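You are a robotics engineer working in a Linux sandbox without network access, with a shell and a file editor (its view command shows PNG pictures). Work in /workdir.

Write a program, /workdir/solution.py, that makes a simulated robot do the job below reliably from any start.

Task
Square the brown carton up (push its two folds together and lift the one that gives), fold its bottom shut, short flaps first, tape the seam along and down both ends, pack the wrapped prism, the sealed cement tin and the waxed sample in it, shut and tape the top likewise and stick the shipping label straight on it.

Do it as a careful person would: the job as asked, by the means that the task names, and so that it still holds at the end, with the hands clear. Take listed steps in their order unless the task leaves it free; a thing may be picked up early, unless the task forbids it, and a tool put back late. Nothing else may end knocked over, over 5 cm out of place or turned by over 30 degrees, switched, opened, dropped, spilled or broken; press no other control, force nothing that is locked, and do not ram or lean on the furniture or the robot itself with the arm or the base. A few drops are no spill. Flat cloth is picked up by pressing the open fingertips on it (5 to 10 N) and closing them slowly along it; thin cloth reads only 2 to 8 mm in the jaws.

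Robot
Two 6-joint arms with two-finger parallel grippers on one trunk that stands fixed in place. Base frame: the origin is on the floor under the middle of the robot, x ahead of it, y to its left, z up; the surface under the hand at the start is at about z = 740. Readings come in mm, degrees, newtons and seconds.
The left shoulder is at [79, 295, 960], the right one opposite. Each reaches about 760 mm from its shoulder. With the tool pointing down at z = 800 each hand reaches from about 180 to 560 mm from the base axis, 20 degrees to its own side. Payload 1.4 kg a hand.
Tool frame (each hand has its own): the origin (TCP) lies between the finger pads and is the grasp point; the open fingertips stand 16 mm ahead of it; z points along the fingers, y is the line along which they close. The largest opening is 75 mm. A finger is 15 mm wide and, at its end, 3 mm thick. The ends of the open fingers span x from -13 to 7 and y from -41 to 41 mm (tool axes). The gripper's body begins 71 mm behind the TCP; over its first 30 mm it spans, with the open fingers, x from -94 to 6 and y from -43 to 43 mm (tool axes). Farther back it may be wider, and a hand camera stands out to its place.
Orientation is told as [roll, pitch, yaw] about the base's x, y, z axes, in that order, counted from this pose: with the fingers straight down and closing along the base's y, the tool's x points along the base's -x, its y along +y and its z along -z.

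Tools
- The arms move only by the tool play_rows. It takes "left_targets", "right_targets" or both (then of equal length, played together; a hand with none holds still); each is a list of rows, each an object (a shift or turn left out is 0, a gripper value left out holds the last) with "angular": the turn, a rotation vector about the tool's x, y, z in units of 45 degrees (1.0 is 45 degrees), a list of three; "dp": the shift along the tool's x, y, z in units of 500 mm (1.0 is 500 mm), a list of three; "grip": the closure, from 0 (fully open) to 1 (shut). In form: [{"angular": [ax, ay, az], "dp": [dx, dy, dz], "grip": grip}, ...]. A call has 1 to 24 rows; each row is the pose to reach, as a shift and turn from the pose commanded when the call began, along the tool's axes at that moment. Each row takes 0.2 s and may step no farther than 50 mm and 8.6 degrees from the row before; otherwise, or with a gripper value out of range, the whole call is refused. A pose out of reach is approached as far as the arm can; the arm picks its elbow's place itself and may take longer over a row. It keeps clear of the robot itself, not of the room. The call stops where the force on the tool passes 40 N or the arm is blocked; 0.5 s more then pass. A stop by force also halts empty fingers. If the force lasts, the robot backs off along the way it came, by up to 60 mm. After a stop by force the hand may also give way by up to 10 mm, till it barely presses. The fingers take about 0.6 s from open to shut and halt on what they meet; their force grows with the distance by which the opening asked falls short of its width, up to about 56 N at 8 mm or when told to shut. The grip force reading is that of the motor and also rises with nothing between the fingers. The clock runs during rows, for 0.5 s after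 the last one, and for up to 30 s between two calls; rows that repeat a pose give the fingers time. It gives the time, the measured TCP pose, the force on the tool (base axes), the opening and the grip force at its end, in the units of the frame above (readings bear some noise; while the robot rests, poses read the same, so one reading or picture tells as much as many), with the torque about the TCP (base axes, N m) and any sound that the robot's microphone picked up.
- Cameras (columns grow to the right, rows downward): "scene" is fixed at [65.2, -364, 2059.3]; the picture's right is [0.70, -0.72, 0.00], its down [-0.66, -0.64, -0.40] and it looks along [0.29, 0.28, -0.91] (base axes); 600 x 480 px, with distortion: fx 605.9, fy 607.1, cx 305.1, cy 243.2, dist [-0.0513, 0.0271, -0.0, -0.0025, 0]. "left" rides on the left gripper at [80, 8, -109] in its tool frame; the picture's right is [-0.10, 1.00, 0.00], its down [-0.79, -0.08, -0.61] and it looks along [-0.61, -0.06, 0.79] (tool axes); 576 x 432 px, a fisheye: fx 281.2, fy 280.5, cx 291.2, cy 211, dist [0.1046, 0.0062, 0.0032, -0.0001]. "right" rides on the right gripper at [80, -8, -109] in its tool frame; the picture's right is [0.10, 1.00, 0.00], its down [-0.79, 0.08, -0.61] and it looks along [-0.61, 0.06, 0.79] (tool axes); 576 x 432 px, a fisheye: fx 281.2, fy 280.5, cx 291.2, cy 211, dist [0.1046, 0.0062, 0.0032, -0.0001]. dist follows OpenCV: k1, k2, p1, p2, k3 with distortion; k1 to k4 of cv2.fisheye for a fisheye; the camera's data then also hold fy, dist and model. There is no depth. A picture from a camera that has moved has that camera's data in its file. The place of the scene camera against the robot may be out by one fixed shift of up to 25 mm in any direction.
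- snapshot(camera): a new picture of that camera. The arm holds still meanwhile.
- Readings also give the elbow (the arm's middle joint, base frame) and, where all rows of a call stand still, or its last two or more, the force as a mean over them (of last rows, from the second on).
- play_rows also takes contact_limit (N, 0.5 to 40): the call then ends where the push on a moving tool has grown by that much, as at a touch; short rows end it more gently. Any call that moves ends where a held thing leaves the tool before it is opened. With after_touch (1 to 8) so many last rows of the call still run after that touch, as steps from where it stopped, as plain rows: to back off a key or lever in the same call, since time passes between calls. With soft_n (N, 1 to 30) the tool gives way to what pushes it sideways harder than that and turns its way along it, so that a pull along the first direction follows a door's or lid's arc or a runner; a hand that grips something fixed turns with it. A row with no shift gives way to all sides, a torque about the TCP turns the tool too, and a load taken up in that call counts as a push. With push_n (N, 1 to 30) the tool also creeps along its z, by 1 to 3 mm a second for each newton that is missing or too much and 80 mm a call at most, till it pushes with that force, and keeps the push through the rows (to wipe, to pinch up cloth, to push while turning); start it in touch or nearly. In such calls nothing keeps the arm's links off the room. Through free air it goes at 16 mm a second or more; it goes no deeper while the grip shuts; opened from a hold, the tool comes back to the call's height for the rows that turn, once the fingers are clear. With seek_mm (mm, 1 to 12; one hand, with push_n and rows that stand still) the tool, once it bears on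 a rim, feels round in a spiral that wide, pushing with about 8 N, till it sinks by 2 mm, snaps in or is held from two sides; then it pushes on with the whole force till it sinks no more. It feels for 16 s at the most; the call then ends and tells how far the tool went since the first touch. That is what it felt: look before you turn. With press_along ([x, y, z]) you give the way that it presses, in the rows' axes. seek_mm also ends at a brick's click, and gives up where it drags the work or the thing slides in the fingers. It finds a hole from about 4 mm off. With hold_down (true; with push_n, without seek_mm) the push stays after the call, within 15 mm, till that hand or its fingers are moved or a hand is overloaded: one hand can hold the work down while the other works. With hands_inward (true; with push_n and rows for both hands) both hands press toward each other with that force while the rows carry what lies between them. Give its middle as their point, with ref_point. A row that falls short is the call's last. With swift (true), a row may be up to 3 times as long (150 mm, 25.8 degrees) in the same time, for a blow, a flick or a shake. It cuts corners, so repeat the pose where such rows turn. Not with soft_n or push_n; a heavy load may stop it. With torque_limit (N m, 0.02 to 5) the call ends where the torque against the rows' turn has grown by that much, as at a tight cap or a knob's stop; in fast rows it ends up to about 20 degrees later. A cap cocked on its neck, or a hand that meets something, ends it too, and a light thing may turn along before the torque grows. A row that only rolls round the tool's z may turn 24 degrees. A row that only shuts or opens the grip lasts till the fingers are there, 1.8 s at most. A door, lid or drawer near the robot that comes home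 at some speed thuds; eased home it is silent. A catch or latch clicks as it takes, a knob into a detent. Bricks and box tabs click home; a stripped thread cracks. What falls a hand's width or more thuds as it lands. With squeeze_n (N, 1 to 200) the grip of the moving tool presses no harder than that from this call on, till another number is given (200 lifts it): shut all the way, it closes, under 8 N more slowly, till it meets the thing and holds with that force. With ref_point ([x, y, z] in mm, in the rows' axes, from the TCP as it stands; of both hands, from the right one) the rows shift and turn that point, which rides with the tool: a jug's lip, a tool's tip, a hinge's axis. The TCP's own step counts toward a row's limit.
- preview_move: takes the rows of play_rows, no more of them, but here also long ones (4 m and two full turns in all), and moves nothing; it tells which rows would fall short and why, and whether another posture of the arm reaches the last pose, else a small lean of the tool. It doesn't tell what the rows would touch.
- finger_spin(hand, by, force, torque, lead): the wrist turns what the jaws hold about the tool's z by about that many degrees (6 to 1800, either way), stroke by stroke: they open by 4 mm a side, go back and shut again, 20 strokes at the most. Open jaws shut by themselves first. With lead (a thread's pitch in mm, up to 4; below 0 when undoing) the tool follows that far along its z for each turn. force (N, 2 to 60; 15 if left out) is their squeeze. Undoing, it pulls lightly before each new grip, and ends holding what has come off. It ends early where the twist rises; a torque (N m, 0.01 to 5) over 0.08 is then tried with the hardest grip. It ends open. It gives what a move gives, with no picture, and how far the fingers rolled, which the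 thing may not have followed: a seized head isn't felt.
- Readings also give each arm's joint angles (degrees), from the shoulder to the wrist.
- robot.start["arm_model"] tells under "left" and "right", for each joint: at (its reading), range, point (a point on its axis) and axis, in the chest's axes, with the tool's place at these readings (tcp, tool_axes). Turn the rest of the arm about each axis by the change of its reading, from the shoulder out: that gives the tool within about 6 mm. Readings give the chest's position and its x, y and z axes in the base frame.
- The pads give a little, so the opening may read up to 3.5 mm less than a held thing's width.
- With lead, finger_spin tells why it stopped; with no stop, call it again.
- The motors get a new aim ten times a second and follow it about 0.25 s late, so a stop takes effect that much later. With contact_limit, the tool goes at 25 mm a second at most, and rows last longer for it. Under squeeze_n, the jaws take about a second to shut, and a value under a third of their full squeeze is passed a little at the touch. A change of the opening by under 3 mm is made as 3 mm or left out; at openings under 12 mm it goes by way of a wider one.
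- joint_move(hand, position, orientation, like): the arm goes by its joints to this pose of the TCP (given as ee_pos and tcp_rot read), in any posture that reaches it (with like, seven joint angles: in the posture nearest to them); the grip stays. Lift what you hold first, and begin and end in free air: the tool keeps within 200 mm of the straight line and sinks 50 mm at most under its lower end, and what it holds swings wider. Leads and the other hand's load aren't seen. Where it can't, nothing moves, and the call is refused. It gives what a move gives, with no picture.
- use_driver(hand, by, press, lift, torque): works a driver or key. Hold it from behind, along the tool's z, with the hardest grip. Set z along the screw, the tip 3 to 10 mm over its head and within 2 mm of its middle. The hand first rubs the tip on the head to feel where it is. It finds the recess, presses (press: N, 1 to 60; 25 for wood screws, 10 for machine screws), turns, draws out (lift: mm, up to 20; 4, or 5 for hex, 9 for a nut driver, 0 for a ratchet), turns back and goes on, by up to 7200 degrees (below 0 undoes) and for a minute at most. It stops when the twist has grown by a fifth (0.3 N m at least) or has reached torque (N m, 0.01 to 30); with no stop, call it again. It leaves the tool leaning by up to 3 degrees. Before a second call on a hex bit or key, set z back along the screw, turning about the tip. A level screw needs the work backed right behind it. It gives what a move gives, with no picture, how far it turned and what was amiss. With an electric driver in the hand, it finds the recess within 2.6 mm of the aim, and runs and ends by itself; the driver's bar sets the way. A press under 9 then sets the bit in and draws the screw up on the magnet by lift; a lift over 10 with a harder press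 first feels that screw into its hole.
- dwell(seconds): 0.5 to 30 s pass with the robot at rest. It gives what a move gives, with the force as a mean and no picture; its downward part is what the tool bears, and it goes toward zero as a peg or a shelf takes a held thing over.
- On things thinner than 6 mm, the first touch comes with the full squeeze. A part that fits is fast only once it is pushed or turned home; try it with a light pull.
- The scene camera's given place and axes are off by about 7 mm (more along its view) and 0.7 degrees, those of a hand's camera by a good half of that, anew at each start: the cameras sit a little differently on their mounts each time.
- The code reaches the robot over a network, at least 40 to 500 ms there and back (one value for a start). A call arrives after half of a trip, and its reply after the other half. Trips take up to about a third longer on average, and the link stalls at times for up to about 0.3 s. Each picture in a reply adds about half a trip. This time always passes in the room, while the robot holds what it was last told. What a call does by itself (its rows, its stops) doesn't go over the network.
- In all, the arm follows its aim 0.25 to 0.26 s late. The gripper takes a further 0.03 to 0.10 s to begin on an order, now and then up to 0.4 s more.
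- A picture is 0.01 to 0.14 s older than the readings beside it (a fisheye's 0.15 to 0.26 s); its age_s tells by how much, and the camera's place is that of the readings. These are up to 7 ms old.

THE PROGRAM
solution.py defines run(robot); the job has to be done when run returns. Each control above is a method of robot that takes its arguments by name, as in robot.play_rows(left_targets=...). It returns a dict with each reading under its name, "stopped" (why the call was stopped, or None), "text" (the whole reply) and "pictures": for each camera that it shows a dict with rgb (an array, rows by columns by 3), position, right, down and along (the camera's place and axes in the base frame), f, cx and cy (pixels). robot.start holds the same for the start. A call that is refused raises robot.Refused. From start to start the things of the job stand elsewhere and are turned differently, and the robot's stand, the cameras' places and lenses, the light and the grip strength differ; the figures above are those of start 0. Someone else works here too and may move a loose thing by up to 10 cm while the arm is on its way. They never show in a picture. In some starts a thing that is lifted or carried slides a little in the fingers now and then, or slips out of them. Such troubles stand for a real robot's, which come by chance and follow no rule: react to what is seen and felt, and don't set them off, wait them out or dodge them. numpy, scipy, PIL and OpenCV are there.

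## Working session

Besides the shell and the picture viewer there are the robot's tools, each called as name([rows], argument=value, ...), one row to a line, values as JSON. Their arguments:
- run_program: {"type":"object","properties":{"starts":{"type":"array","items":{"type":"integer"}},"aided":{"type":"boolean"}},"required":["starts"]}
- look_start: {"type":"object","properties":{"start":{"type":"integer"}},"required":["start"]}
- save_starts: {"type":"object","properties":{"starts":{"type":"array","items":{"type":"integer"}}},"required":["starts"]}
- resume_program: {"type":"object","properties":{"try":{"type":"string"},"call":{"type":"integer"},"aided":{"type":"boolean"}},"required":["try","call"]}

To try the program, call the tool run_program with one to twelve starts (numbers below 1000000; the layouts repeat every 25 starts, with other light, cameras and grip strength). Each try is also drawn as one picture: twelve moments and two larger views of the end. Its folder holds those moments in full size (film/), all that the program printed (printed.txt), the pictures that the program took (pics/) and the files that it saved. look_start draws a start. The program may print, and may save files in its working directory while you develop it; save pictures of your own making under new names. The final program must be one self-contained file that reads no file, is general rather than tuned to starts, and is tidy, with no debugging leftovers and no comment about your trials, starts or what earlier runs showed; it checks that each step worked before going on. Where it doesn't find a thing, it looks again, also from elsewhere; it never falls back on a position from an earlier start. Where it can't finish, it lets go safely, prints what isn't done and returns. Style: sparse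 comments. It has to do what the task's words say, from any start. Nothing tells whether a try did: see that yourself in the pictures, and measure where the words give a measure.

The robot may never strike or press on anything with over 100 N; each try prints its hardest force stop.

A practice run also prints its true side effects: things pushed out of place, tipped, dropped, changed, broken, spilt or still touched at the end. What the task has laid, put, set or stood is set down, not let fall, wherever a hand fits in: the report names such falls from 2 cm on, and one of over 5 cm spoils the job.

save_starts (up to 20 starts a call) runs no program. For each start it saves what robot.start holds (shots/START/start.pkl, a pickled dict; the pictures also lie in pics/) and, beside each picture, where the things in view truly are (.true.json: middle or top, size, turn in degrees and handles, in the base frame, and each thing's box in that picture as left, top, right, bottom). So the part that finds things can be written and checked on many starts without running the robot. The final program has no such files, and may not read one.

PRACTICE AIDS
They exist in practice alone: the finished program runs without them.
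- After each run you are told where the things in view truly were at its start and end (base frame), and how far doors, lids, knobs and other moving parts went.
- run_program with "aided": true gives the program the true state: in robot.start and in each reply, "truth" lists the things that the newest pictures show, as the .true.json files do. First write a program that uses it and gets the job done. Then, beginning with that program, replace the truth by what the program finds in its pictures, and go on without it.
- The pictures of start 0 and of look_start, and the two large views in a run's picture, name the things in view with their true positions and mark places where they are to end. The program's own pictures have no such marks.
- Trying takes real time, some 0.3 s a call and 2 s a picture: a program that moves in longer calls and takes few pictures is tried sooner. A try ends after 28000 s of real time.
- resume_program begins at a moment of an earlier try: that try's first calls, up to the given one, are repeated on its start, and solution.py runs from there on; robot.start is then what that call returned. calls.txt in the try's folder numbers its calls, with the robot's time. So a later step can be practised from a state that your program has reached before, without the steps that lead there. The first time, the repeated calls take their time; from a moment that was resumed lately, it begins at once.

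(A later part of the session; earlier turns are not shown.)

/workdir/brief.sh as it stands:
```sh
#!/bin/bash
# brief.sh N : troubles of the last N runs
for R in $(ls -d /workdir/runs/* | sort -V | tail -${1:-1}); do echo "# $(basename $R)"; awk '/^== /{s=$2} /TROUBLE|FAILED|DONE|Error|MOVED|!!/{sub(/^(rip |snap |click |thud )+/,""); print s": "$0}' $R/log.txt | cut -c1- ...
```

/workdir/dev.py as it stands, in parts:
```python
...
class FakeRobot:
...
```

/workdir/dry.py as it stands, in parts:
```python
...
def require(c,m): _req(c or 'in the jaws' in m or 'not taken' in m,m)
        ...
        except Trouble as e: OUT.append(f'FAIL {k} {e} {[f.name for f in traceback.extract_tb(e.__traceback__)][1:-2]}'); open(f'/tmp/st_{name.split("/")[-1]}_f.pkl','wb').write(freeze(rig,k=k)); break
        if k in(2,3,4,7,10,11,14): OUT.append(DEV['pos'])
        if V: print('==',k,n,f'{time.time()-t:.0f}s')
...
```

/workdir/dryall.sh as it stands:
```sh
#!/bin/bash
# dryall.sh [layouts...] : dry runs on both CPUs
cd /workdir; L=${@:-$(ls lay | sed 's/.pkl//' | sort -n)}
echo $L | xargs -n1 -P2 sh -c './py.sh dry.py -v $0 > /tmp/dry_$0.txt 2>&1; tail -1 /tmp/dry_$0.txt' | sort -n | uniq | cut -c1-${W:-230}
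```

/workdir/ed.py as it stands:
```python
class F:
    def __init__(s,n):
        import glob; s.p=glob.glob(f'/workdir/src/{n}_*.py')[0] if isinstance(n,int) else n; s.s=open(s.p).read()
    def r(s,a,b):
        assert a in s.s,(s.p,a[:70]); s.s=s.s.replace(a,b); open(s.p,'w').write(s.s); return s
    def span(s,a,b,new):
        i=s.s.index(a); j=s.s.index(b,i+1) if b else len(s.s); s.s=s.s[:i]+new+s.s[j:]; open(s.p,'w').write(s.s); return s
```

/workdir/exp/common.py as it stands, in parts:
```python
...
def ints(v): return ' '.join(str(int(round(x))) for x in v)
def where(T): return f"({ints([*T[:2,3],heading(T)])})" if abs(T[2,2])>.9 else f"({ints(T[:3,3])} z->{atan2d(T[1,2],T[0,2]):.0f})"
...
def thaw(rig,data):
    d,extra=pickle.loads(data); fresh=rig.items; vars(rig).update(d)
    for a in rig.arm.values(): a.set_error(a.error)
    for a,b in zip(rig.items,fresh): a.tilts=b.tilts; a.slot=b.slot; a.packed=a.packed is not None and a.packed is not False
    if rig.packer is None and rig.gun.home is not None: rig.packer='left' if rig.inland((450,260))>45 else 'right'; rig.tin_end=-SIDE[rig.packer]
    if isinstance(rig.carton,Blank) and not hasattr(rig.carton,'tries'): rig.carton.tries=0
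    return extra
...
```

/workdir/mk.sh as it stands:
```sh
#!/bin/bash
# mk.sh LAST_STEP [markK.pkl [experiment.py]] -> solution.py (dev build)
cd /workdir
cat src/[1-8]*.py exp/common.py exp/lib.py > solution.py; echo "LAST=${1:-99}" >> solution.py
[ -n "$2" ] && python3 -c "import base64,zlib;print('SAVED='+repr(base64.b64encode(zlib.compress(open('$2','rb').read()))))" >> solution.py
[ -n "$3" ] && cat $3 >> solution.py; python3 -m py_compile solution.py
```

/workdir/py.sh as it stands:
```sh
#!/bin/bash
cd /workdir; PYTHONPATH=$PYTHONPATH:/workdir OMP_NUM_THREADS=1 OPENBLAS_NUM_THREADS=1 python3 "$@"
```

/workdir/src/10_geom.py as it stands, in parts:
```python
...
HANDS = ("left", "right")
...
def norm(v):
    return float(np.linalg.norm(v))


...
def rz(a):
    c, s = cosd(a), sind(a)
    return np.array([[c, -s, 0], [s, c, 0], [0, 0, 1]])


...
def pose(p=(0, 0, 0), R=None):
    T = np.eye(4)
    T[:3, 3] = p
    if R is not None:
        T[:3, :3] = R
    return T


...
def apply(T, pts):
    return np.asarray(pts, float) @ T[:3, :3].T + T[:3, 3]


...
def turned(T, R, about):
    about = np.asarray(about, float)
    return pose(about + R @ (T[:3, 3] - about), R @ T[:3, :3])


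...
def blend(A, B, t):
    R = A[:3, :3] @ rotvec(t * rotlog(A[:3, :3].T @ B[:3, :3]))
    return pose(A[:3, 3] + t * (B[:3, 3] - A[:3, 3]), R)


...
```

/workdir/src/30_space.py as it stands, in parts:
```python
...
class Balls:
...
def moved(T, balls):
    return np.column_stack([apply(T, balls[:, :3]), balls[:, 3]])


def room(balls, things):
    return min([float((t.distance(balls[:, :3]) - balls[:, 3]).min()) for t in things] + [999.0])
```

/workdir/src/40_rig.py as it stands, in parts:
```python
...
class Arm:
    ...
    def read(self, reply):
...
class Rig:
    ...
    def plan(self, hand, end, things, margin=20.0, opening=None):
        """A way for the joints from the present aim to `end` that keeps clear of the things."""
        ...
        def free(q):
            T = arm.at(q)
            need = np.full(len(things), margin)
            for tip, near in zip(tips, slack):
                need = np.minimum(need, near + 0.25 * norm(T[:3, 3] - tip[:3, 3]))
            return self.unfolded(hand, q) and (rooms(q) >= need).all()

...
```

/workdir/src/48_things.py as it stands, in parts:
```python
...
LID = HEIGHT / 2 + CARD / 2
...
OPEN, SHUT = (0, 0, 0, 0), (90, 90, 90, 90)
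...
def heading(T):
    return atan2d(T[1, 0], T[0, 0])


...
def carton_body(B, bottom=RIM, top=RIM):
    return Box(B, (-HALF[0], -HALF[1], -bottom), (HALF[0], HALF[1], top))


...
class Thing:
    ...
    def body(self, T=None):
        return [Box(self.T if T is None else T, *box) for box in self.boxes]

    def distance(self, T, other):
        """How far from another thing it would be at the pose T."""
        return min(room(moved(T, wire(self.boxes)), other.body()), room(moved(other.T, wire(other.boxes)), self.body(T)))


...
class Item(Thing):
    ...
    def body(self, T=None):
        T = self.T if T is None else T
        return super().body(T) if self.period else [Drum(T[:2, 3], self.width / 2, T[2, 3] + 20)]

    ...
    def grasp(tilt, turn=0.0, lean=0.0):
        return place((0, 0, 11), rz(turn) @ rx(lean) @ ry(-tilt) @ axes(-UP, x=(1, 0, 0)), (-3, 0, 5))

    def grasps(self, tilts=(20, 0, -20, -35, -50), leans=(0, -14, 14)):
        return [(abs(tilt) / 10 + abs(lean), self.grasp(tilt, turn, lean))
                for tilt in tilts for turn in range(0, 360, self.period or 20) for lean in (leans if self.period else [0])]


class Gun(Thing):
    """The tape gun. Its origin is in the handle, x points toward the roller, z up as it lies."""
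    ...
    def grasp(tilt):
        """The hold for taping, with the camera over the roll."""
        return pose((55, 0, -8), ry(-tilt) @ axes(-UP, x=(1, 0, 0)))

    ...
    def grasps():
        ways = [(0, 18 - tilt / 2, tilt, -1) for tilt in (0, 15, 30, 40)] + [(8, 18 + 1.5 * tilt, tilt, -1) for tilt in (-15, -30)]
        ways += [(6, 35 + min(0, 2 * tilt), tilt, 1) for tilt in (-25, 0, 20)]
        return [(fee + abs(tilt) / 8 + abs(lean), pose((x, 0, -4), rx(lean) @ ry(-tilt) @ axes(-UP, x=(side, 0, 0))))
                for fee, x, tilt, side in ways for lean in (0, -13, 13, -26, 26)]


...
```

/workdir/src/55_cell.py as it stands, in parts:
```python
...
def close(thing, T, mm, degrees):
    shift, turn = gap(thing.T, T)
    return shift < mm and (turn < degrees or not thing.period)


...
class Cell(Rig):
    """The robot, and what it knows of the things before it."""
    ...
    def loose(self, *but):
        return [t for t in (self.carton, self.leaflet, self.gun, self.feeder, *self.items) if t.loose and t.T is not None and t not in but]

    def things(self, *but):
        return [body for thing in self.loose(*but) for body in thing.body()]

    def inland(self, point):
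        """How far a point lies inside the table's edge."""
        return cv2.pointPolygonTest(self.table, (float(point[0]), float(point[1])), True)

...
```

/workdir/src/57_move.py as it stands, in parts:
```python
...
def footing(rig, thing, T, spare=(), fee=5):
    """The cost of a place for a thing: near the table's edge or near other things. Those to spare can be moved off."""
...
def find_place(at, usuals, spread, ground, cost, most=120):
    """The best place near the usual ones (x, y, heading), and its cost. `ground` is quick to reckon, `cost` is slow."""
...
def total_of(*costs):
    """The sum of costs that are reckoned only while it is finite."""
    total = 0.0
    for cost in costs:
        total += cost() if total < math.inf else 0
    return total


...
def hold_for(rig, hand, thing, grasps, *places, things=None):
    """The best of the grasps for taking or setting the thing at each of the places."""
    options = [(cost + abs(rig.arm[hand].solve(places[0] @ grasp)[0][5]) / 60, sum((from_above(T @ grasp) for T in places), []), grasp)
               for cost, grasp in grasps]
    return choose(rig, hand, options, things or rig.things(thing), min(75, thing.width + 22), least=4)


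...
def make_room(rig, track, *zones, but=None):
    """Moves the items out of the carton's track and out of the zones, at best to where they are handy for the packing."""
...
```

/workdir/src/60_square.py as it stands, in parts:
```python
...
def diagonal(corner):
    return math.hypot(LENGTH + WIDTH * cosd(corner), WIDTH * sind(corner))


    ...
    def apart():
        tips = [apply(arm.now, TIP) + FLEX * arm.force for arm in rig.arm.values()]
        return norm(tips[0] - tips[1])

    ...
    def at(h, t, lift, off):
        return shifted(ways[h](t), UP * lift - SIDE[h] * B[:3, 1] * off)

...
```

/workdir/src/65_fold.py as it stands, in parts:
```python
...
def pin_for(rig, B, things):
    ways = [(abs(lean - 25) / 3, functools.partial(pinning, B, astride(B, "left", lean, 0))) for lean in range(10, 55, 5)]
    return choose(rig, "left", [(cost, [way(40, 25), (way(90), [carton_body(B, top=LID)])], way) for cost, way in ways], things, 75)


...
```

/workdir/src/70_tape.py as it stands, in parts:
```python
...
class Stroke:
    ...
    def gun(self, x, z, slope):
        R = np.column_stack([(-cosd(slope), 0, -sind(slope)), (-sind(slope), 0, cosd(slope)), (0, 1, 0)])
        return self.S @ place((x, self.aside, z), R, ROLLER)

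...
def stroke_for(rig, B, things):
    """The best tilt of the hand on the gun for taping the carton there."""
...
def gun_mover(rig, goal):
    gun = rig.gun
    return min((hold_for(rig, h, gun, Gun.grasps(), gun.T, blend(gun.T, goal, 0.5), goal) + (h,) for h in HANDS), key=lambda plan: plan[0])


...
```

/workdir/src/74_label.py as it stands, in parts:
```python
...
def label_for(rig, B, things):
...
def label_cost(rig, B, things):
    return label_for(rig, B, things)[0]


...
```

```bash
cd /workdir && cat > /tmp/e.py <<'E'
from ed import F
F(60).r("""    slack = apart() - diagonal(corner)
""","").r("""round(slack), round(apart() - diagonal(corners[-1]) - slack))""","""round(apart() - diagonal(corners[-1])))""").r("> slack + 9:","> 20:").r("0.2, 0.6)))","0.2, 0.8)))")
F(70).r('''    """With the bottom, that takes in steadying the light carton and turning it over afterwards."""''','''    """That takes in what follows: steadying the light carton and turning it over, or labelling the full one."""''').r('''    return total_of(lambda: cost, lambda: pin_for(rig, B, things)[0], *bottom * (rig.carton.lower == OPEN))''','''    top = [lambda: min(30, label_cost(rig, B, things) / 3)]
    return total_of(lambda: cost, lambda: pin_for(rig, B, things)[0], *(bottom if rig.carton.lower == OPEN else top))''').r('''        if norm(apply(gun.T, gun.middle) - apply(gun.home, gun.middle)) < 22 and close(gun, gun.home, 35, 15):
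            return
        stages = (blend(gun.T @ pose(gun.middle), gun.home @ pose(gun.middle), t) @ pose(-gun.middle) for t in (1, 0.75, 0.5, 0.3))
        goal = next((T for T in stages if gun_mover(rig, T)[0] < 70 and all(gun.distance(T, t) > 0 for t in rig.loose(gun))), None)
''','''        stages = (blend(gun.T @ pose(gun.middle), gun.home @ pose(gun.middle), t) @ pose(-gun.middle) for t in (1, 0.75, 0.5, 0.3))
        goal = next((T for T in stages if gun_mover(rig, T)[0] < 70 and all(gun.distance(T, t) > 0 for t in rig.loose(gun))), None)
        mm, deg = (38, 22) if goal is None else (22, 15)
        if norm(apply(gun.T, gun.middle) - apply(gun.home, gun.middle)) < mm and close(gun, gun.home, mm + 13, deg):
            return
''')
F(74).r('''    return label_for(rig, B, things)[0]
''','''    """That takes in leaving the tape gun's own place free."""
    return label_for(rig, B, things)[0] + 2 * max(0, 10 - room(moved(rig.gun.home, Gun.balls), [carton_body(B, LID, LID)]))
''')
F(80).r('''("putting the tape gun back", return_gun), ("sticking the label on", label)]''','''("sticking the label on", label), ("putting the tape gun back", return_gun)]''')
F(57).r("press, spin = 13.0 if flat else 10.0,","press, spin = 13.0 if flat else 9.5 + carton.weight / 2,")
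E
PYTHONPATH=. python3 /tmp/e.py; sed -i 's/if k in(2,3,4,7,10,11,14)/if k in(2,3,4,7,10,11,13)/' dry.py; ./mk.sh 99; grep -n "closing_cost" -A6 src/65_fold.py | head -40; grep -n "home" src/55_cell.py; grep FAIL /tmp/dryall.txt | cut -c1-200;  time W=260 ./dryall.sh 5 6
```

```text
165:    position(rig, closing_cost, taping_place(carton), carrying, 30)
166-    if carton.upper[2] < 40:
167-        span = span_for(rig, carton.T, rig.things(carton))[1]
168-        require(span, "the short flaps cannot be held down")
169-        rig.travel("right", span(-95), rig.things(), opening=75)
170-        rig.watch("right")
171-        rig.go("right", span(-25), mm=15)
--
184:def closing_cost(rig, B, things):
185-    return total_of(lambda: span_for(rig, B, things)[0], lambda: crease_for(rig, B, 2, things)[0],
186-                    lambda: crease_for(rig, B, 3, things)[0], lambda: taping_cost(rig, B, things))
187-
188-
189-def pin_reach(angle):
190-    return float(np.interp(angle, (45, 85), (37.5, 24)))
205:        if self.gun.home is None:
206:            self.gun.home = self.gun.T
11 S S S !go/push_folds-14 (483 -60 -84)62 (473 -113 -80)27 (487 -91 -16)78 G G G [the tape gun cannot be taken] G G G G G G G G G G G G FAIL 5 the carton is out of reach ['tape', 'position', 'halfway
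5 S S (413 -86 -94)18 (428 -35 -91)6 (426 -159 -29)41 G S (441 -286 -106)62 S S (431 -51 -86)3 (473 -231 -52)21 (471 -231 -52)15 95s 972s
6 (410 -17 -100)14 (413 -34 -86)4 (470 -129 -29)33 G (400 32 -109)43 (405 33 -110)2 (529 -123 -76)19 (528 -125 -72)7 72s 820s
real	1m35.505s
user	2m46.598s
sys	0m0.162s
```

```bash
cd /workdir && grep -n "^gun\|position\|goal\|==" /tmp/dry_11.txt | sed -n 1,32p | cut -c1-120
```

```text
1:position squaring_cost (575 -288 -115) here 999
2:   goal (479 -62 -84) 86
20:position squaring_cost (483 -60 -84) here 62
30:== 2 squaring the carton 18s
31:position short_cost (484 -56 818 z->-173) here 999
32:   goal (476 -114 -82) 36
36:position short_cost (473 -113 -80) here 27
43:== 3 folding the short bottom flaps 16s
44:position closing_cost (478 -115 -82) here 999
45:   goal (486 -92 -17) 83
48:position closing_cost (487 -91 -16) here 78
55:== 4 folding the long bottom flaps 16s
56:position taping_cost (486 -93 -17) here 69
57:gun (422 -689 3) 999 to False 999
58:gun (422 -689 3) 999 to False 999
59:gun (422 -689 3) 999 to False 999
60:position taping_cost (486 -93 -17) here 61
61:gun (422 -689 3) 999 to False 999
62:gun (422 -689 3) 999 to False 999
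63:gun (422 -689 3) 999 to False 999
64:position taping_cost (486 -93 -17) here 57
65:gun (422 -689 3) 999 to False 999
66:gun (422 -689 3) 999 to False 999
67:gun (422 -689 3) 999 to False 999
68:position taping_cost (486 -93 -17) here 59
69:gun (422 -689 3) 999 to False 999
70:gun (422 -689 3) 999 to False 999
71:gun (422 -689 3) 999 to False 999
72:position taping_cost (486 -93 -17) here 55
73:gun (422 -689 3) 999 to False 999
74:gun (422 -689 3) 999 to False 999
75:gun (422 -689 3) 999 to False 999
```

```bash
cd /workdir && grep -h "^gun" runs/11*_start11/log.txt | head -4; cat > /tmp/t.py <<'E'
exec(open('/workdir/dev.py').read())
rig=Cell(FakeRobot(20)); thaw(rig,open('/tmp/st_11_5.pkl','rb').read())
c=rig.carton; gun=rig.gun; things=rig.things(c,gun)
print(where(gun.T), rig.inland(apply(gun.T,gun.middle)), where(rig.leaflet.T))
T0=GUN_TILTS
for t in T0:
    GUN_TILTS=(t,); g=Gun.grasp(t)
    cost=lambda T:hold_for(rig, "right", gun, [(0, g)], T, turned(T, rz(-5), T[:3, 3]))[0]
    for most in (120,500):
        t0=time.time(); there,goal=find_place(gun.at, [(*gun.home[:2, 3], heading(gun.home) + 30)], (25, 25, 12), lambda T: footing(rig, gun, T),lambda T: total_of(lambda: 2 * cost(T), lambda: gun_mover(rig, T)[0]),most)
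        print(t, round(min(999,stroke_for(rig,c.T,things)[0])), most, round(min(999,there)), goal is not None and where(goal), round(time.time()-t0))
E
./py.sh /tmp/t.py
```

```text
gun (404 -681 4) 999 to (362 -706 22) 18
gun (406 -681 4) 999 to (314 -722 30) 18
(422 -689 3) 108.1276155080282 (918 -340 -90)
0 24 120 999 False 3
0 24 500 999 False 8
8 999 120 999 False 3
8 999 500 999 False 8
15 999 120 999 False 3
15 999 500 999 False 8
22 999 120 999 False 3
22 999 500 999 False 9
```

```bash
cd /workdir && cat > /tmp/t.py <<'E'
exec(open('/workdir/dev.py').read())
import glob
for f in ['/tmp/st_11_5.pkl']+sorted(glob.glob('runs/11*_start11/mark5.pkl')):
    rig=Cell(FakeRobot(20)); thaw(rig,open(f,'rb').read())
    c=rig.carton; gun=rig.gun; print(f, where(gun.T), rig.edges if hasattr(rig,'edges') else rig.edge)
    for p in [(362,-706,22),(314,-722,30),(380,-650,30),(400,-600,35),(420,-560,40)]:
        T=gun.at(*p); print(p, round(rig.inland(apply(T,gun.middle))), ints(np.minimum(999,[footing(rig,gun,T), gun_mover(rig,T)[0]]+[hold_for(rig, "right", gun, [(0, Gun.grasp(t))], T, turned(T, rz(-5), T[:3, 3]))[0] for t in GUN_TILTS])))
E
./py.sh /tmp/t.py; grep -n "edge" src/5[05]*.py | head -20
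```

```text
src/50_sight.py:100:        edge, t = np.divmod(np.interp(np.arange(step / 2, run[-1], step), run, np.arange(len(run))), 1)
src/50_sight.py:101:        edge, pick = edge.astype(int), np.eye(len(corners))
src/50_sight.py:102:        weights.append(pick[a[edge]] * (1 - t[:, None]) + pick[b[edge]] * t[:, None])
src/50_sight.py:103:        normals.append(cones[-1][edge])
src/50_sight.py:111:def edges(view, colour, points, normals, reach):
src/50_sight.py:112:    """Searches so far (mm) along the normals for where a colour ends: which points show, which have an edge, and how far out."""
src/50_sight.py:125:    """For each view and colour: the outline's weights, the edges found, their normals, and how many points show."""
src/50_sight.py:130:            shown, good, out = edges(view, colour, points, normals, reach)
src/55_cell.py:49:        """How far a point lies inside the table's edge."""Traceback (most recent call last):
  File "/tmp/t.py", line 5, in <module>
    c=rig.carton; gun=rig.gun; print(f, where(gun.T), rig.edges if hasattr(rig,'edges') else rig.edge)
                                                                                             ^^^^^^^^
AttributeError: 'Cell' object has no attribute 'edge'
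```

```bash
cd /workdir && sed -i 's/, rig.edges if.*/)/' /tmp/t.py; ./py.sh /tmp/t.py; sed -n 48,51p src/55_cell.py
```

```text
/tmp/st_11_5.pkl (422 -689 3)
(362, -706, 22) 68 999 6 14 5 3 2
(314, -722, 30) 25 999 8 3 3 2 3
(380, -650, 30) 122 999 5 999 999 999 999
(400, -600, 35) 171 999 22 999 999 999 999
(420, -560, 40) 177 999 999 999 999 999 999
runs/110_start11/mark5.pkl (404 -681 4)
(362, -706, 22) 179 6 5 6 3 2 2
(314, -722, 30) 141 1 6 2 2 2 2
(380, -650, 30) 187 999 5 2 2 2 2
(400, -600, 35) 187 999 5 2 2 2 2
(420, -560, 40) 187 999 5 999 999 999 999
runs/111_start11/mark5.pkl (406 -681 4)
(362, -706, 22) 179 6 5 6 2 2 2
(314, -722, 30) 139 1 6 2 2 2 2
(380, -650, 30) 186 999 5 2 2 2 2
(400, -600, 35) 185 999 5 2 2 2 2
(420, -560, 40) 186 999 5 999 999 999 999
    def inland(self, point):
        """How far a point lies inside the table's edge."""
        return cv2.pointPolygonTest(self.table, (float(point[0]), float(point[1])), True)
```

```bash
cd /workdir && grep "^shift" /tmp/dry_11.txt | head -4; grep "^shift" runs/111_start11/log.txt | head -8; cat src/72_pack.py; sed -n 1,47p src/55_cell.py; sed -n 190,225p src/55_cell.py
```

```text
shift wrapped prism left (563 95 86) to (560 259 65) 16
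shift sealed cement tin right (538 -50 150) to (368 -546 144) 4
shift waxed sample right (637 -95 3) to (437 -578 -19) 5
shift sealed cement tin left (537 -50 -90) to (551 280 -84) 5
shift waxed sample right (637 -93 -90) to (496 70 -96) 5
shift wrapped prism left (563 99 -94) to (560 152 -78) 27
shift waxed sample right (496 75 -96) to (472 -514 -128) 4
shift wrapped prism left (559 155 -79) to (478 -49 -79) 6
shift sealed cement tin left (550 281 -84) to (470 -60 -84) 4


FLOOR = -LID + 2 * CARD + 0.5


@functools.lru_cache(maxsize=None)
def stowages(hand, item, tin_end):
    """Ways (cost, tilt, hand's pose, item's pose) to set the prism by the far wall, the tin at one end and the sample beside it."""
    tool, dice, found = hand_balls(hand, item.width + 5), np.random.default_rng(0), []
    near = [Box(pose(side * (HALF - CARD + 200)), (-200, -200, -200), (200, 200, RIM)) for side in SIDES]
    near += [Box(pose(), (-110, 28, -60), (110, 75, FLOOR + 40)), Box(pose(), (tin_end * 35, -75, -60), (tin_end * 110, 75, FLOOR + 40))][:item.slot]
    side, leans = (-1, [-9, -4, 3]) if item.slot else (1, [20])
    for tilt, lean, end in itertools.product(item.tilts, leans, (1, -1)):
        def cost(v):
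            x, y, yaw = v
            T = pose((end * x, side * y, FLOOR + item.width / 2 * abs(sind(lean)) + 20 * cosd(lean)), rz(yaw) @ rx(side * lean) @ rz(90 - 90 * end))
            P, rest = T @ item.grasp(tilt), pose((end * x, side * (y + lean / 3), FLOOR + 20), rz(yaw))
            tight = min(room(moved(P, tool), near), room(moved(T, item.balls), near) - 2, tin_end * end * x - 52 if item.slot == 1 else 99)
            return max(0, 10 - tight) ** 2 / 3, tilt, P, rest

        x = np.interp(tilt, (-35, -20, 0, 15, 25), (-60, -38, -6, 18, 45))
        found.append(search(dice, cost, (x, 18 + lean, 0), (8, 4, 6), 150) if item.slot else search(dice, cost, (x, 41, 0), (6, 0, 2), 20))
    return [way for way in found if way[0] < 25]


def way_in(B, P):
    """The hand's poses from above the carton down to P."""
    entry = shifted(P, vec(0, -0.8 * apply(P, (0, 0, -45))[1], 0))
    return [B @ T for T in (shifted(entry, UP * 195), shifted(entry, UP * 75), shifted(P, UP * 50), P)]


def stow_for(rig, hand, item, B, things, picks):
    """The best way into the carton; picks gives the cost of taking the item at each tilt."""
    arm, near, options = rig.arm[hand], flap_plates(B, 1), []
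    for cost, tilt, P, rest in stowages(hand, item, rig.tin_end):
        tight = room(arm_balls(hand, ik(hand, B @ P)[0]), near)
        options.append((cost + picks.get(tilt, 0) + max(0, 12 - tight) ** 2 / 4, way_in(B, P), (tilt, P, rest)))
    return choose(rig, hand, [option for option in options if option[0] < 200], things, item.width)


def packing_cost(rig, B, things):
    hand, around, waiting = rig.packer, things + rig.carton.body(B), [item for item in rig.items if not item.packed]
    return total_of(lambda: sum(stow_for(rig, hand, item, B, things, {})[0] for item in waiting),
                    lambda: sum(min(8, hold_for(rig, hand, item, item.grasps(item.tilts, [0]), item.T, things=around)[0]) for item in waiting))


def pack_for(rig, item, T, spare=()):
    """The best way for an item from the pose T into the carton, if need be once those to spare have been moved."""
    def plan(hand):
        picks = {tilt: hold_for(rig, hand, item, item.grasps([tilt], [0]), T, things=rig.things(item, *spare)) for tilt in item.tilts}
        cost, way = stow_for(rig, hand, item, rig.carton.T, rig.things(rig.carton, item), {tilt: pick[0] for tilt, pick in picks.items()})
        return cost, way and (hand, picks[way[0]][1], *way[1:])

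    return cheapest(map(plan, HANDS))


def lay_ready(rig, item):
    """Where an item cannot be taken in a way that fits into the carton, lays it where it can."""
    loosen(rig, item)
    here, others = pack_for(rig, item, item.T)[0], [other for other in rig.items if other is not item]
    if here > 40:
        there, goal = item_place(rig, item, lambda T: pack_for(rig, item, T, others)[0], others)
        log("   ready", item.name, round(min(here, 999)), goal is not None and where(goal), round(min(there, 999)))  # dev
        if there + 10 < here:
            make_room(rig, [rig.carton.T], Balls(moved(goal, item.balls + (0, 0, 0, 30))), but=item)
            if there + 10 < pack_for(rig, item, item.T)[0]:
                shift_item(rig, item, goal)


def lower_in(rig, hand, way, aside):
    """Lowers what the hand holds, further aside each time that it is held up. Gives how far short it ends."""
    arm = rig.arm[hand]
    for mm in (3, 8, 12):
        rig.go(hand, shifted(way[2], aside * mm), mm=12)
        rig.trim(hand, tries=1)
        rig.go(hand, shifted(way[3], aside * mm), mm=7, rest=2)
        trace(rig, f"down {ints((arm.now - arm.goal)[:3, 3])}")  # dev
        if (arm.now - arm.goal)[2, 3] < 9:
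            break
    return (arm.now - arm.goal)[2, 3]


def pack(rig, slot):
    carton, item = rig.carton, rig.items[slot]
    if item.packed:
        return
    if carton.T[2, 2] < 0.9 or pack_for(rig, item, item.T)[0] > 40:
        position(rig, packing_cost, [PACKING_PLACE[rig.packer]], carrying, 50)
    lay_ready(rig, item)
    cost, way = pack_for(rig, item, item.T)
    if not way:
        rig.packer = rig.other(rig.packer).hand
    require(way, f"no way to pack the {item.name}")
    hand, grasp, P, rest = way
    log("pack", item.name, hand, round(cost), ints(rest[:2, 3]))  # dev
    arm, way = rig.arm[hand], way_in(carton.T, P)
    take(rig, hand, item, grasp)
    item.tries += 1
    rig.go(hand, from_above(arm.goal)[0], mm=12)
    rig.travel(hand, way[0], rig.things(), speed=0.7)
    rig.watch()
    rig.trim(hand)
    rig.go(hand, way[1], mm=15)
    short = lower_in(rig, hand, way, -carton.T[:3, 1] * (slot > 0))
    require(short < (48 if slot and item.tries > 3 else 16), f"the {item.name} does not go down into the carton")
    arm.hold(None)
    item.loose = True
    rig.go(hand, shifted(arm.goal, UP * max(0, short - 6)), rest=0)
    rig.grip(hand, item.width + 9)
    out = arm.goal @ pose((0, 0, -25))
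    rig.go(hand, out, way[1] @ pose((0, 0, -25)), shifted(way[0] @ pose((0, 0, -25)), -UP * 20), mm=12)
    rig.look_inside(item, [rig.look(hand)])
    dev_found(rig, item, 1, carton.T @ rest, "in")  # dev
    require(item.packed, f"the {item.name} is not in the carton")
    rig.review()


WORK_SPACE = np.array(list(itertools.product(range(340, 581, 80), range(-300, 101, 100), (TABLE, TABLE + 125, TABLE + 250))))
LOW_THINGS = Box(pose(), (0, -900, 0), (900, 900, TABLE + 60))


def close(thing, T, mm, degrees):
    shift, turn = gap(thing.T, T)
    return shift < mm and (turn < degrees or not thing.period)


def parking(hand, swing):
    """Where a hand waits with its arm swung outward by so many degrees, its camera toward the work."""
    yaw = min(40 if hand == "left" else 20, 90 - swing)
    return pose(arm_base(hand) + rz(-SIDE[hand] * swing) @ (260, 0, 35), rz(SIDE[hand] * yaw) @ DOWN_AXES)


def hidden(points, eye, balls):
    """The share of the points that the balls hide from the eye."""
    rays, to = points - eye, balls[:, :3] - eye
    return (rays @ to.T > np.outer(np.linalg.norm(rays, axis=1), np.sqrt(np.maximum((to ** 2).sum(1) - (balls[:, 3] + 8) ** 2, 0)))).any(1).mean()


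class Cell(Rig):
    """The robot, and what it knows of the things before it."""

    def __init__(self, robot):
        super().__init__(robot)
        self.carton, self.leaflet, self.gun, self.feeder, self.label = Blank(), Leaflet(), Gun(), Feeder(), Label()
        self.items = [Item(0, "wrapped prism", "blue", "blue", 4000, 160, 40, 4.5),
                      Item(1, "sealed cement tin", "warm", "yellow", 500, 54, 54, 1.4),
                      Item(2, "waxed sample", "red", "red", 1800, 50, 50, 1.4)]
        self.table, self.guesses = None, []
        self.packer = self.tin_end = None
        self.parks = {"left": parking("left", 22), "right": parking("right", 30)}
        self.setbacks = 0

    def dice(self):
        """Random numbers that repeat, so that a plan found once is found again, until something goes wrong."""
        return np.random.default_rng(self.setbacks)

    def loose(self, *but):
        return [t for t in (self.carton, self.leaflet, self.gun, self.feeder, *self.items) if t.loose and t.T is not None and t not in but]

    def things(self, *but):
        return [body for thing in self.loose(*but) for body in thing.body()]

                through_top = (np.abs(points + (eye - points) * RIM / eye[2])[:, :2] < HALF[:2]).all(1)
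                log("   inside", item.name, hand, round(9 * view.sample(px, share(view, item.hint))[through_top].sum()))  # dev
                if 9 * view.sample(px, share(view, item.hint))[through_top].sum() > item.patch / 3:
                    item.loose, item.packed = False, True
                    self.carton.weight += item.weight
                    return

    def survey(self):
        views = self.overview()
        self.find_carton(views)
        for thing in (self.leaflet, self.gun, self.feeder, *self.items[::-1]):
            if thing in self.items and thing.loose and thing.tries and track(thing, views, thing.T)[0] < 0.5:
                self.look_inside(thing)
            if thing.loose:
                self.find(thing, views)
        if self.gun.home is None:
            self.gun.home = self.gun.T
            self.clear_view(views[0])
            self.packer = "left" if self.inland((450, 260)) > 45 else "right"
            self.tin_end = -SIDE[self.packer]
```

```bash
cd /workdir && cat > /tmp/e.py <<'E'
from ed import F
F(70).r('''        return hold_for(rig, "right", gun, [(0, grasp)], T, turned(T, rz(-5), T[:3, 3]))[0]
''','''        return hold_for(rig, "right", gun, [(0, grasp)], T, turned(T, rz(-5), T[:3, 3]), things=rig.things(gun, *rig.items))[0]
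''').r("lambda T: footing(rig, gun, T),","lambda T: footing(rig, gun, T, rig.items, 15),").r('''    gun = rig.gun
    return min((hold_for(rig, h, gun, Gun.grasps(), gun.T, blend(gun.T, goal, 0.5), goal) + (h,) for h in HANDS), key=lambda plan: plan[0])
''','''    gun, things = rig.gun, rig.things(rig.gun, *rig.items)
    return min((hold_for(rig, h, gun, Gun.grasps(), gun.T, blend(gun.T, goal, 0.5), goal, things=things) + (h,) for h in HANDS),
               key=lambda plan: plan[0])


def free_gun(rig, *places):
    """Moves the items away from these places of the gun, and from where the jaws take its handle."""
    balls = np.vstack([Gun.balls + (0, 0, 0, 8), (35, 0, 0, 48)])
    make_room(rig, [rig.carton.T], *[Balls(moved(T, balls)) for T in places])
''').r('''    require(grasp is not None, "the tape gun is out of reach")
''','''    require(grasp is not None, "the tape gun is out of reach")
    free_gun(rig, gun.T, goal)
''').r('''    require(hold_for(rig, "right", gun, [(0, grasp)], gun.T)[0] < math.inf''','''    free_gun(rig, gun.T)
    require(hold_for(rig, "right", gun, [(0, grasp)], gun.T)[0] < math.inf''').r("for t in rig.loose(gun))), None)","for t in rig.loose(gun, *rig.items))), None)")
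F(57).r('''        return max(0, 130 - room(balls, bodies)) / 8 + max(0, 60 - room(balls, [bay])) / 5 + min(12, picking) + max(0, 100 - T[1, 3]) / 10
''','''        crowding = sum(max(0, far - room(balls, near)) / mm for near, far, mm in ((bodies, 130, 8), ([bay], 60, 5), (rig.gun.body(), 110, 10)))
        return crowding + min(12, picking) + max(0, 100 - T[1, 3]) / 10
''')
E
PYTHONPATH=. python3 /tmp/e.py; ./mk.sh 99; (SEED=3 ./dryall.sh 11 8 > /tmp/dryall.txt 2>&1; SEED=4 ./dryall.sh >> /tmp/dryall.txt 2>&1 ) > /dev/null 2>&1 & sleep 150; cat /tmp/dryall.txt
```

```text
8 S S [moved tin(397 -556 -119)] (464 -90 -86)25 [moved prism(508 181 -150)] (468 -56 -97)13 (500 -99 -22)53 G S [moved tin(391 -555 -119)] S (442 -221 -98)57 S [moved sample(518 -50 -125)] (445 -228 -98)23 (513 -185 -65)16 (516 -
11 S S S !go/push_folds-14 (483 -60 -84)62 (473 -113 -80)27 (487 -91 -16)78 G S !go/run_seam-4 !go/run_seam-4 S [moved prism(583 283 63)] S (457 -271 -106)46 (495 -52 -95)8 (534 -169 -56)16 (532 -168 -57)12 102s 1123s
```

run_program(starts=[56,55,41,33,36], aided=true)

```text
start 56: the program ran to its end; ended at 1220 s after 598 calls; force stops 0; side effects: none; picture: runs/127_start56/film.png
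truly, at the start (base frame, mm): brown carton middle [435.0, 46.0, 742.0], turned -89.0 degrees; wrapped prism middle [249.0, 324.0, 760.0], turned -54.0 degrees; brown carton inside top [391.0, 45.0, 818.0], turned -89.0 degrees; sealed cement tin middle [411.0, 239.0, 760.0], turned -78.0 degrees; waxed sample middle [366.0, 375.0, 760.0], turned -167.0 degrees; shipping label middle [483.0, 333.0, 815.0], turned -67.0 degrees; brown carton front bottom flap middle [346.0, 44.0, 742.0], turned to 0.0 degrees (shut 90.0, open 0.0); brown carton left bottom flap middle [350.0, 79.0, 748.0], turned to 0.0 degrees (shut 90.0, open 0.0); brown carton back bottom flap middle [349.0, -106.0, 751.0], turned to 0.0 degrees (shut 90.0, open 0.0); brown carton left wall middle [435.0, 81.0, 748.0], turned to 2.0 degrees (shut 90.0, open 0.0); brown carton back wall middle [438.0, -104.0, 751.0], turned to 178.0 degrees (shut 90.0, open 0.0); brown carton left top flap middle [520.0, 82.0, 748.0], turned to 0.0 degrees (shut 90.0, open 0.0); brown carton front top flap middle [524.0, 47.0, 742.0], turned to 0.0 degrees (shut 90.0, open 0.0); brown carton back top flap middle [527.0, -103.0, 751.0], turned to 0.0 degrees (shut 90.0, open 0.0); label feeder middle [507.0, 344.0, 777.0], turned -67.0 degrees
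truly, at the end (base frame, mm): brown carton middle [414.0, -120.0, 792.0], turned 112.0 degrees; shipping label middle [463.0, -99.0, 845.0], turned -158.0 degrees; red tape gun middle [568.0, -341.0, 769.0], turned 44.0 degrees; brown carton left wall middle [527.0, -196.0, 792.0], turned to 89.8 degrees (shut 90.0, open 0.0); brown carton left top flap middle [513.0, -160.0, 839.0], turned to 90.0 degrees (shut 90.0, open 0.0); label feeder middle [507.0, 344.0, 777.0], turned -67.0 degrees; brown carton front top flap middle [450.0, -106.0, 843.0], turned to 90.3 degrees (shut 90.0, open 0.0); brown carton back top flap middle [521.0, -77.0, 843.0], turned to 90.2 degrees (shut 90.0, open 0.0); brown carton back wall middle [557.0, -63.0, 792.0], turned to 90.2 degrees (shut 90.0, open 0.0); brown carton right top flap middle [458.0, -23.0, 839.0], turned to 90.0 degrees (shut 90.0, open 0.0); brown carton right wall middle [444.0, 12.0, 792.0], turned to 89.8 degrees (shut 90.0, open 0.0)
truly, parts that move: brown carton front bottom flap turns from 90 (shut) to 0 (open) degrees: 0 at the start, -0.4 to 90.3 on the way, 90 at the end; brown carton left bottom flap turns from 90 (shut) to 0 (open) degrees: 0 at the start, -0.7 to 137.4 on the way, 89.7 at the end; brown carton back bottom flap turns from 90 (shut) to 0 (open) degrees: 0 at the start, -1.8 to 90.1 on the way, 90 at the end; brown carton left wall turns from 90 (shut) to 0 (open) degrees: 2 at the start, 2 to 135 on the way, 89.8 at the end; brown carton back wall turns from 90 (shut) to 0 (open) degrees: 178 at the start, 45 to 178 on the way, 90.2 at the end; brown carton left top flap turns from 90 (shut) to 0 (open) degrees: 0 at the start, 0 to 128.8 on the way, 90 at the end; brown carton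 front top flap turns from 90 (shut) to 0 (open) degrees: 0 at the start, -1.6 to 90.3 on the way, 90.3 at the end; brown carton back top flap turns from 90 (shut) to 0 (open) degrees: 0 at the start, 0 to 90.3 on the way, 90.2 at the end
setback: stopped in row 7 (left hand): the held thing left the tool; the commanded pose is now the measured one

start 55: the program ran to its end; ended at 1285 s after 692 calls; force stops 0; side effects: none; picture: runs/127_start55/film.png
truly, at the start (base frame, mm): wrapped prism middle [420.0, -4.0, 760.0], turned 77.0 degrees; brown carton inside top [446.0, -301.0, 818.0], turned -88.0 degrees; sealed cement tin middle [653.0, 60.0, 760.0], turned 56.0 degrees; waxed sample middle [522.0, -10.0, 760.0], turned 73.0 degrees; shipping label middle [639.0, -114.0, 815.0], turned -91.0 degrees; brown carton left bottom flap middle [405.0, -267.0, 748.0], turned to 0.0 degrees (shut 90.0, open 0.0); brown carton front bottom flap middle [402.0, -303.0, 742.0], turned to 0.0 degrees (shut 90.0, open 0.0); brown carton back bottom flap middle [408.0, -452.0, 751.0], turned to 0.0 degrees (shut 90.0, open 0.0); brown carton left wall middle [489.0, -264.0, 748.0], turned to 2.0 degrees (shut 90.0, open 0.0); brown carton back wall middle [497.0, -449.0, 751.0], turned to 178.0 degrees (shut 90.0, open 0.0); brown carton left top flap middle [574.0, -261.0, 748.0], turned to 0.0 degrees (shut 90.0, open 0.0); brown carton front top flap middle [580.0, -296.0, 742.0], turned to 0.0 degrees (shut 90.0, open 0.0); brown carton back top flap middle [585.0, -445.0, 751.0], turned to 0.0 degrees (shut 90.0, open 0.0); red tape gun middle [459.0, -667.0, 769.0], turned 11.0 degrees; label feeder middle [665.0, -114.0, 777.0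], turned -91.0 degrees
truly, at the end (base frame, mm): brown carton middle [455.0, -301.0, 792.0], turned 132.0 degrees; shipping label middle [493.0, -268.0, 845.0], turned -139.0 degrees; red tape gun middle [457.0, -666.0, 769.0], turned 12.0 degrees; brown carton left wall middle [587.0, -332.0, 792.0], turned to 89.9 degrees (shut 90.0, open 0.0); brown carton left top flap middle [562.0, -304.0, 839.0], turned to 89.9 degrees (shut 90.0, open 0.0); brown carton front top flap middle [484.0, -275.0, 843.0], turned to 90.3 degrees (shut 90.0, open 0.0)
truly, parts that move: brown carton left bottom flap turns from 90 (shut) to 0 (open) degrees: 0 at the start, -0.1 to 128.6 on the way, 89.7 at the end; brown carton front bottom flap turns from 90 (shut) to 0 (open) degrees: 0 at the start, -1.3 to 90.3 on the way, 90 at the end; brown carton back bottom flap turns from 90 (shut) to 0 (open) degrees: 0 at the start, -1.5 to 90.3 on the way, 90 at the end; brown carton left wall turns from 90 (shut) to 0 (open) degrees: 2 at the start, 2 to 135 on the way, 89.9 at the end; brown carton back wall turns from 90 (shut) to 0 (open) degrees: 178 at the start, 45 to 178 on the way, 90.1 at the end; brown carton left top flap turns from 90 (shut) to 0 (open) degrees: 0 at the start, -1.1 to 124.5 on the way, 89.9 at the end; brown carton front top flap turns from 90 (shut) to 0 (open) degrees: 0 at the start, -1.4 to 90.3 on the way, 90.3 at the end; brown carton back top flap turns from 90 (shut) to 0 (open) degrees: 0 at the start, -0.4 to 90.3 on the way, 90.2 at the end

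start 41: the program ran to its end; ended at 1286 s after 589 calls; force stops 0; side effects: none; picture: runs/127_start41/film.png
truly, at the start (base frame, mm): brown carton middle [510.0, 47.0, 742.0], turned -66.0 degrees; wrapped prism middle [291.0, 268.0, 760.0], turned -63.0 degrees; brown carton inside top [469.0, 28.0, 818.0], turned -66.0 degrees; sealed cement tin middle [433.0, 257.0, 760.0], turned 73.0 degrees; waxed sample middle [429.0, 397.0, 760.0], turned -48.0 degrees; shipping label middle [530.0, 303.0, 815.0], turned -76.0 degrees; brown carton left bottom flap middle [418.0, 43.0, 748.0], turned to 0.0 degrees (shut 90.0, open 0.0); brown carton front bottom flap middle [429.0, 10.0, 742.0], turned to 0.0 degrees (shut 90.0, open 0.0); label feeder middle [555.0, 310.0, 777.0], turned -76.0 degrees; brown carton left wall middle [495.0, 79.0, 748.0], turned to 2.0 degrees (shut 90.0, open 0.0); brown carton back bottom flap middle [491.0, -127.0, 751.0], turned to 0.0 degrees (shut 90.0, open 0.0); brown carton left top flap middle [572.0, 114.0, 748.0], turned to 0.0 degrees (shut 90.0, open 0.0); brown carton back wall middle [572.0, -90.0, 751.0], turned to 178.0 degrees (shut 90.0, open 0.0); brown carton front top flap middle [590.0, 83.0, 742.0], turned to 0.0 degrees (shut 90.0, open 0.0); brown carton back top flap middle [652.0, -53.0, 751.0], turned to 0.0 degrees (shut 90.0, open 0.0)
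truly, at the end (base frame, mm): brown carton middle [404.0, -127.0, 792.0], turned 109.0 degrees; shipping label middle [452.0, -109.0, 845.0], turned -160.0 degrees; red tape gun middle [599.0, -337.0, 769.0], turned 36.0 degrees; brown carton left wall middle [513.0, -207.0, 792.0], turned to 89.5 degrees (shut 90.0, open 0.0); brown carton left top flap middle [500.0, -171.0, 839.0], turned to 90.0 degrees (shut 90.0, open 0.0); brown carton front top flap middle [440.0, -115.0, 843.0], turned to 90.3 degrees (shut 90.0, open 0.0); brown carton back top flap middle [512.0, -88.0, 843.0], turned to 90.2 degrees (shut 90.0, open 0.0); brown carton front bottom flap middle [440.0, -115.0, 742.0], turned to 90.0 degrees (shut 90.0, open 0.0); brown carton back wall middle [548.0, -76.0, 792.0], turned to 90.5 degrees (shut 90.0, open 0.0); label feeder middle [555.0, 310.0, 777.0], turned -76.0 degrees; brown carton right top flap middle [452.0, -32.0, 839.0], turned to 90.0 degrees (shut 90.0, open 0.0); brown carton right wall middle [439.0, 4.0, 792.0], turned to 89.5 degrees (shut 90.0, open 0.0)
truly, parts that move: brown carton left bottom flap turns from 90 (shut) to 0 (open) degrees: 0 at the start, 0 to 135.5 on the way, 89.7 at the end; brown carton front bottom flap turns from 90 (shut) to 0 (open) degrees: 0 at the start, -0.3 to 90.3 on the way, 90 at the end; brown carton left wall turns from 90 (shut) to 0 (open) degrees: 2 at the start, 2 to 135 on the way, 89.5 at the end; brown carton back bottom flap turns from 90 (shut) to 0 (open) degrees: 0 at the start, -1 to 90.3 on the way, 90 at the end; brown carton left top flap turns from 90 (shut) to 0 (open) degrees: 0 at the start, 0 to 122.3 on the way, 90 at the end; brown carton back wall turns from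 90 (shut) to 0 (open) degrees: 178 at the start, 45 to 178 on the way, 90.5 at the end; brown carton front top flap turns from 90 (shut) to 0 (open) degrees: 0 at the start, -1.5 to 90.3 on the way, 90.3 at the end; brown carton back top flap turns from 90 (shut) to 0 (open) degrees: 0 at the start, -0.9 to 90.3 on the way, 90.2 at the end

start 33: the program ran to its end; ended at 1346 s after 698 calls; force stops 0; side effects: none; picture: runs/127_start33/film.png
truly, at the start (base frame, mm): wrapped prism middle [539.0, -24.0, 760.0], turned 177.0 degrees; brown carton inside top [529.0, -226.0, 818.0], turned -110.0 degrees; sealed cement tin middle [448.0, -105.0, 760.0], turned -118.0 degrees; waxed sample middle [560.0, 124.0, 760.0], turned -130.0 degrees; shipping label middle [740.0, -37.0, 815.0], turned -92.0 degrees; brown carton back bottom flap middle [437.0, -352.0, 751.0], turned to 0.0 degrees (shut 90.0, open 0.0); brown carton right bottom flap middle [429.0, -387.0, 744.0], turned to -0.0 degrees (shut 90.0, open 0.0); brown carton front bottom flap middle [487.0, -211.0, 742.0], turned to 0.0 degrees (shut 90.0, open 0.0); brown carton left bottom flap middle [503.0, -179.0, 748.0], turned to 0.0 degrees (shut 90.0, open 0.0); brown carton back wall middle [521.0, -382.0, 751.0], turned to 178.0 degrees (shut 90.0, open 0.0); brown carton left wall middle [583.0, -208.0, 748.0], turned to 2.0 degrees (shut 90.0, open 0.0); brown carton back top flap middle [604.0, -412.0, 751.0], turned to 0.0 degrees (shut 90.0, open 0.0); brown carton front top flap middle [655.0, -271.0, 742.0], turned to 0.0 degrees (shut 90.0, open 0.0); brown carton left top flap middle [663.0, -236.0, 748.0], turned to 0.0 degrees (shut 90.0, open 0.0)
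truly, at the end (base frame, mm): brown carton middle [431.0, -233.0, 792.0], turned 109.0 degrees; shipping label middle [484.0, -214.0, 845.0], turned -161.0 degrees; red tape gun middle [490.0, -616.0, 769.0], turned 3.0 degrees; brown carton left wall middle [539.0, -315.0, 792.0], turned to 89.9 degrees (shut 90.0, open 0.0); brown carton left top flap middle [527.0, -279.0, 839.0], turned to 89.9 degrees (shut 90.0, open 0.0); brown carton front top flap middle [467.0, -221.0, 843.0], turned to 90.3 degrees (shut 90.0, open 0.0)
truly, parts that move: brown carton back bottom flap turns from 90 (shut) to 0 (open) degrees: 0 at the start, -3.2 to 90.3 on the way, 90 at the end; brown carton right bottom flap turns from 90 (shut) to 0 (open) degrees: -0 at the start, -0 to 134.9 on the way, 89.7 at the end; brown carton front bottom flap turns from 90 (shut) to 0 (open) degrees: 0 at the start, -9.8 to 90.3 on the way, 90 at the end; brown carton left bottom flap turns from 90 (shut) to 0 (open) degrees: 0 at the start, 0 to 137.8 on the way, 89.7 at the end; brown carton back wall turns from 90 (shut) to 0 (open) degrees: 178 at the start, 45 to 178 on the way, 90.1 at the end; brown carton left wall turns from 90 (shut) to 0 (open) degrees: 2 at the start, 2 to 135 on the way, 89.9 at the end; brown carton back top flap turns from 90 (shut) to 0 (open) degrees: 0 at the start, -0.4 to 90.3 on the way, 90.2 at the end; brown carton front top flap turns from 90 (shut) to 0 (open) degrees: 0 at the start, -1.3 to 90.3 on the way, 90.3 at the end
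setback: the wrapped prism is not where it was

start 36: the program ran to its end; ended at 1369 s after 719 calls; force stops 0; side effects: none; picture: runs/127_start36/film.png
truly, at the start (base frame, mm): wrapped prism middle [563.0, 95.0, 760.0], turned 86.0 degrees; brown carton inside top [517.0, -262.0, 818.0], turned -115.0 degrees; sealed cement tin middle [538.0, -50.0, 760.0], turned 150.0 degrees; waxed sample middle [637.0, -95.0, 760.0], turned 3.0 degrees; shipping label middle [718.0, -1.0, 815.0], turned -102.0 degrees; brown carton front bottom flap middle [477.0, -243.0, 742.0], turned to 0.0 degrees (shut 90.0, open 0.0); brown carton left bottom flap middle [496.0, -213.0, 748.0], turned to 0.0 degrees (shut 90.0, open 0.0); brown carton back bottom flap middle [414.0, -379.0, 751.0], turned to 0.0 degrees (shut 90.0, open 0.0); brown carton right bottom flap middle [402.0, -413.0, 744.0], turned to -0.0 degrees (shut 90.0, open 0.0); brown carton left wall middle [572.0, -249.0, 748.0], turned to 2.0 degrees (shut 90.0, open 0.0); brown carton back wall middle [494.0, -417.0, 751.0], turned to 178.0 degrees (shut 90.0, open 0.0); brown carton left top flap middle [649.0, -285.0, 748.0], turned to 0.0 degrees (shut 90.0, open 0.0); brown carton front top flap middle [638.0, -319.0, 742.0], turned to 0.0 degrees (shut 90.0, open 0.0); brown carton back top flap middle [574.0, -455.0, 751.0], turned to 0.0 degrees (shut 90.0, open 0.0)
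truly, at the end (base frame, mm): brown carton middle [452.0, -228.0, 792.0], turned 120.0 degrees; shipping label middle [540.0, -172.0, 845.0], turned -149.0 degrees; red tape gun middle [502.0, -659.0, 769.0], turned 4.0 degrees; brown carton left wall middle [573.0, -287.0, 792.0], turned to 88.9 degrees (shut 90.0, open 0.0)
truly, parts that move: brown carton front bottom flap turns from 90 (shut) to 0 (open) degrees: 0 at the start, -0.3 to 90.3 on the way, 90 at the end; brown carton left bottom flap turns from 90 (shut) to 0 (open) degrees: 0 at the start, -0.8 to 137.1 on the way, 89.7 at the end; brown carton back bottom flap turns from 90 (shut) to 0 (open) degrees: 0 at the start, -2.2 to 90.3 on the way, 90 at the end; brown carton right bottom flap turns from 90 (shut) to 0 (open) degrees: -0 at the start, -0 to 131.2 on the way, 89.7 at the end; brown carton left wall turns from 90 (shut) to 0 (open) degrees: 2 at the start, 2 to 135 on the way, 88.9 at the end; brown carton back wall turns from 90 (shut) to 0 (open) degrees: 178 at the start, 45 to 178 on the way, 91.1 at the end; brown carton left top flap turns from 90 (shut) to 0 (open) degrees: 0 at the start, 0 to 122.7 on the way, 90 at the end; brown carton front top flap turns from 90 (shut) to 0 (open) degrees: 0 at the start, -1.2 to 90.3 on the way, 90.2 at the end
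setback: the right hand has slipped off the fold
```

```bash
cd /workdir; for f in $(grep -l FAIL /tmp/dry_*.txt); do echo $f; tail -1 $f | tail -c 200; done; ./brief.sh 5; grep -h apart runs/127*/log.txt | awk '{printf $2" "}'
```

```text
/tmp/dry_21.txt
21 S S (360 -122 -83)38 [the carton is out of reach] FAIL 3 the carton is out of reach ['fold_short', 'position', 'halfway'] 590s 129s
# 127_start33
2: TROUBLE 47 the wrapped prism is not where it was ['square', 'position', 'make_room', 'shift_item', 'take', 'sight']
14: DONE #698 t1346
# 127_start36
2: TROUBLE 146 the right hand has slipped off the fold ['square', 'push_folds']
14: DONE #719 t1369
# 127_start41
14: DONE #589 t1285
# 127_start55
14: DONE #692 t1285
# 127_start56
7: !! 314 ['stopped in row 7 (left hand): the held thing left the tool; the commanded pose is now the measured one']
7: TROUBLE 314 stopped in row 7 (left hand): the held thing left the tool; the commanded pose is now the measured one ['<lambda>', 'pack', 'go']
14: DONE #598 t1219
5 -5 -16 -23 -14 -6 -31 -25 -22 -3 -6 -10 2 -2 -7 3 -7 -11 
```

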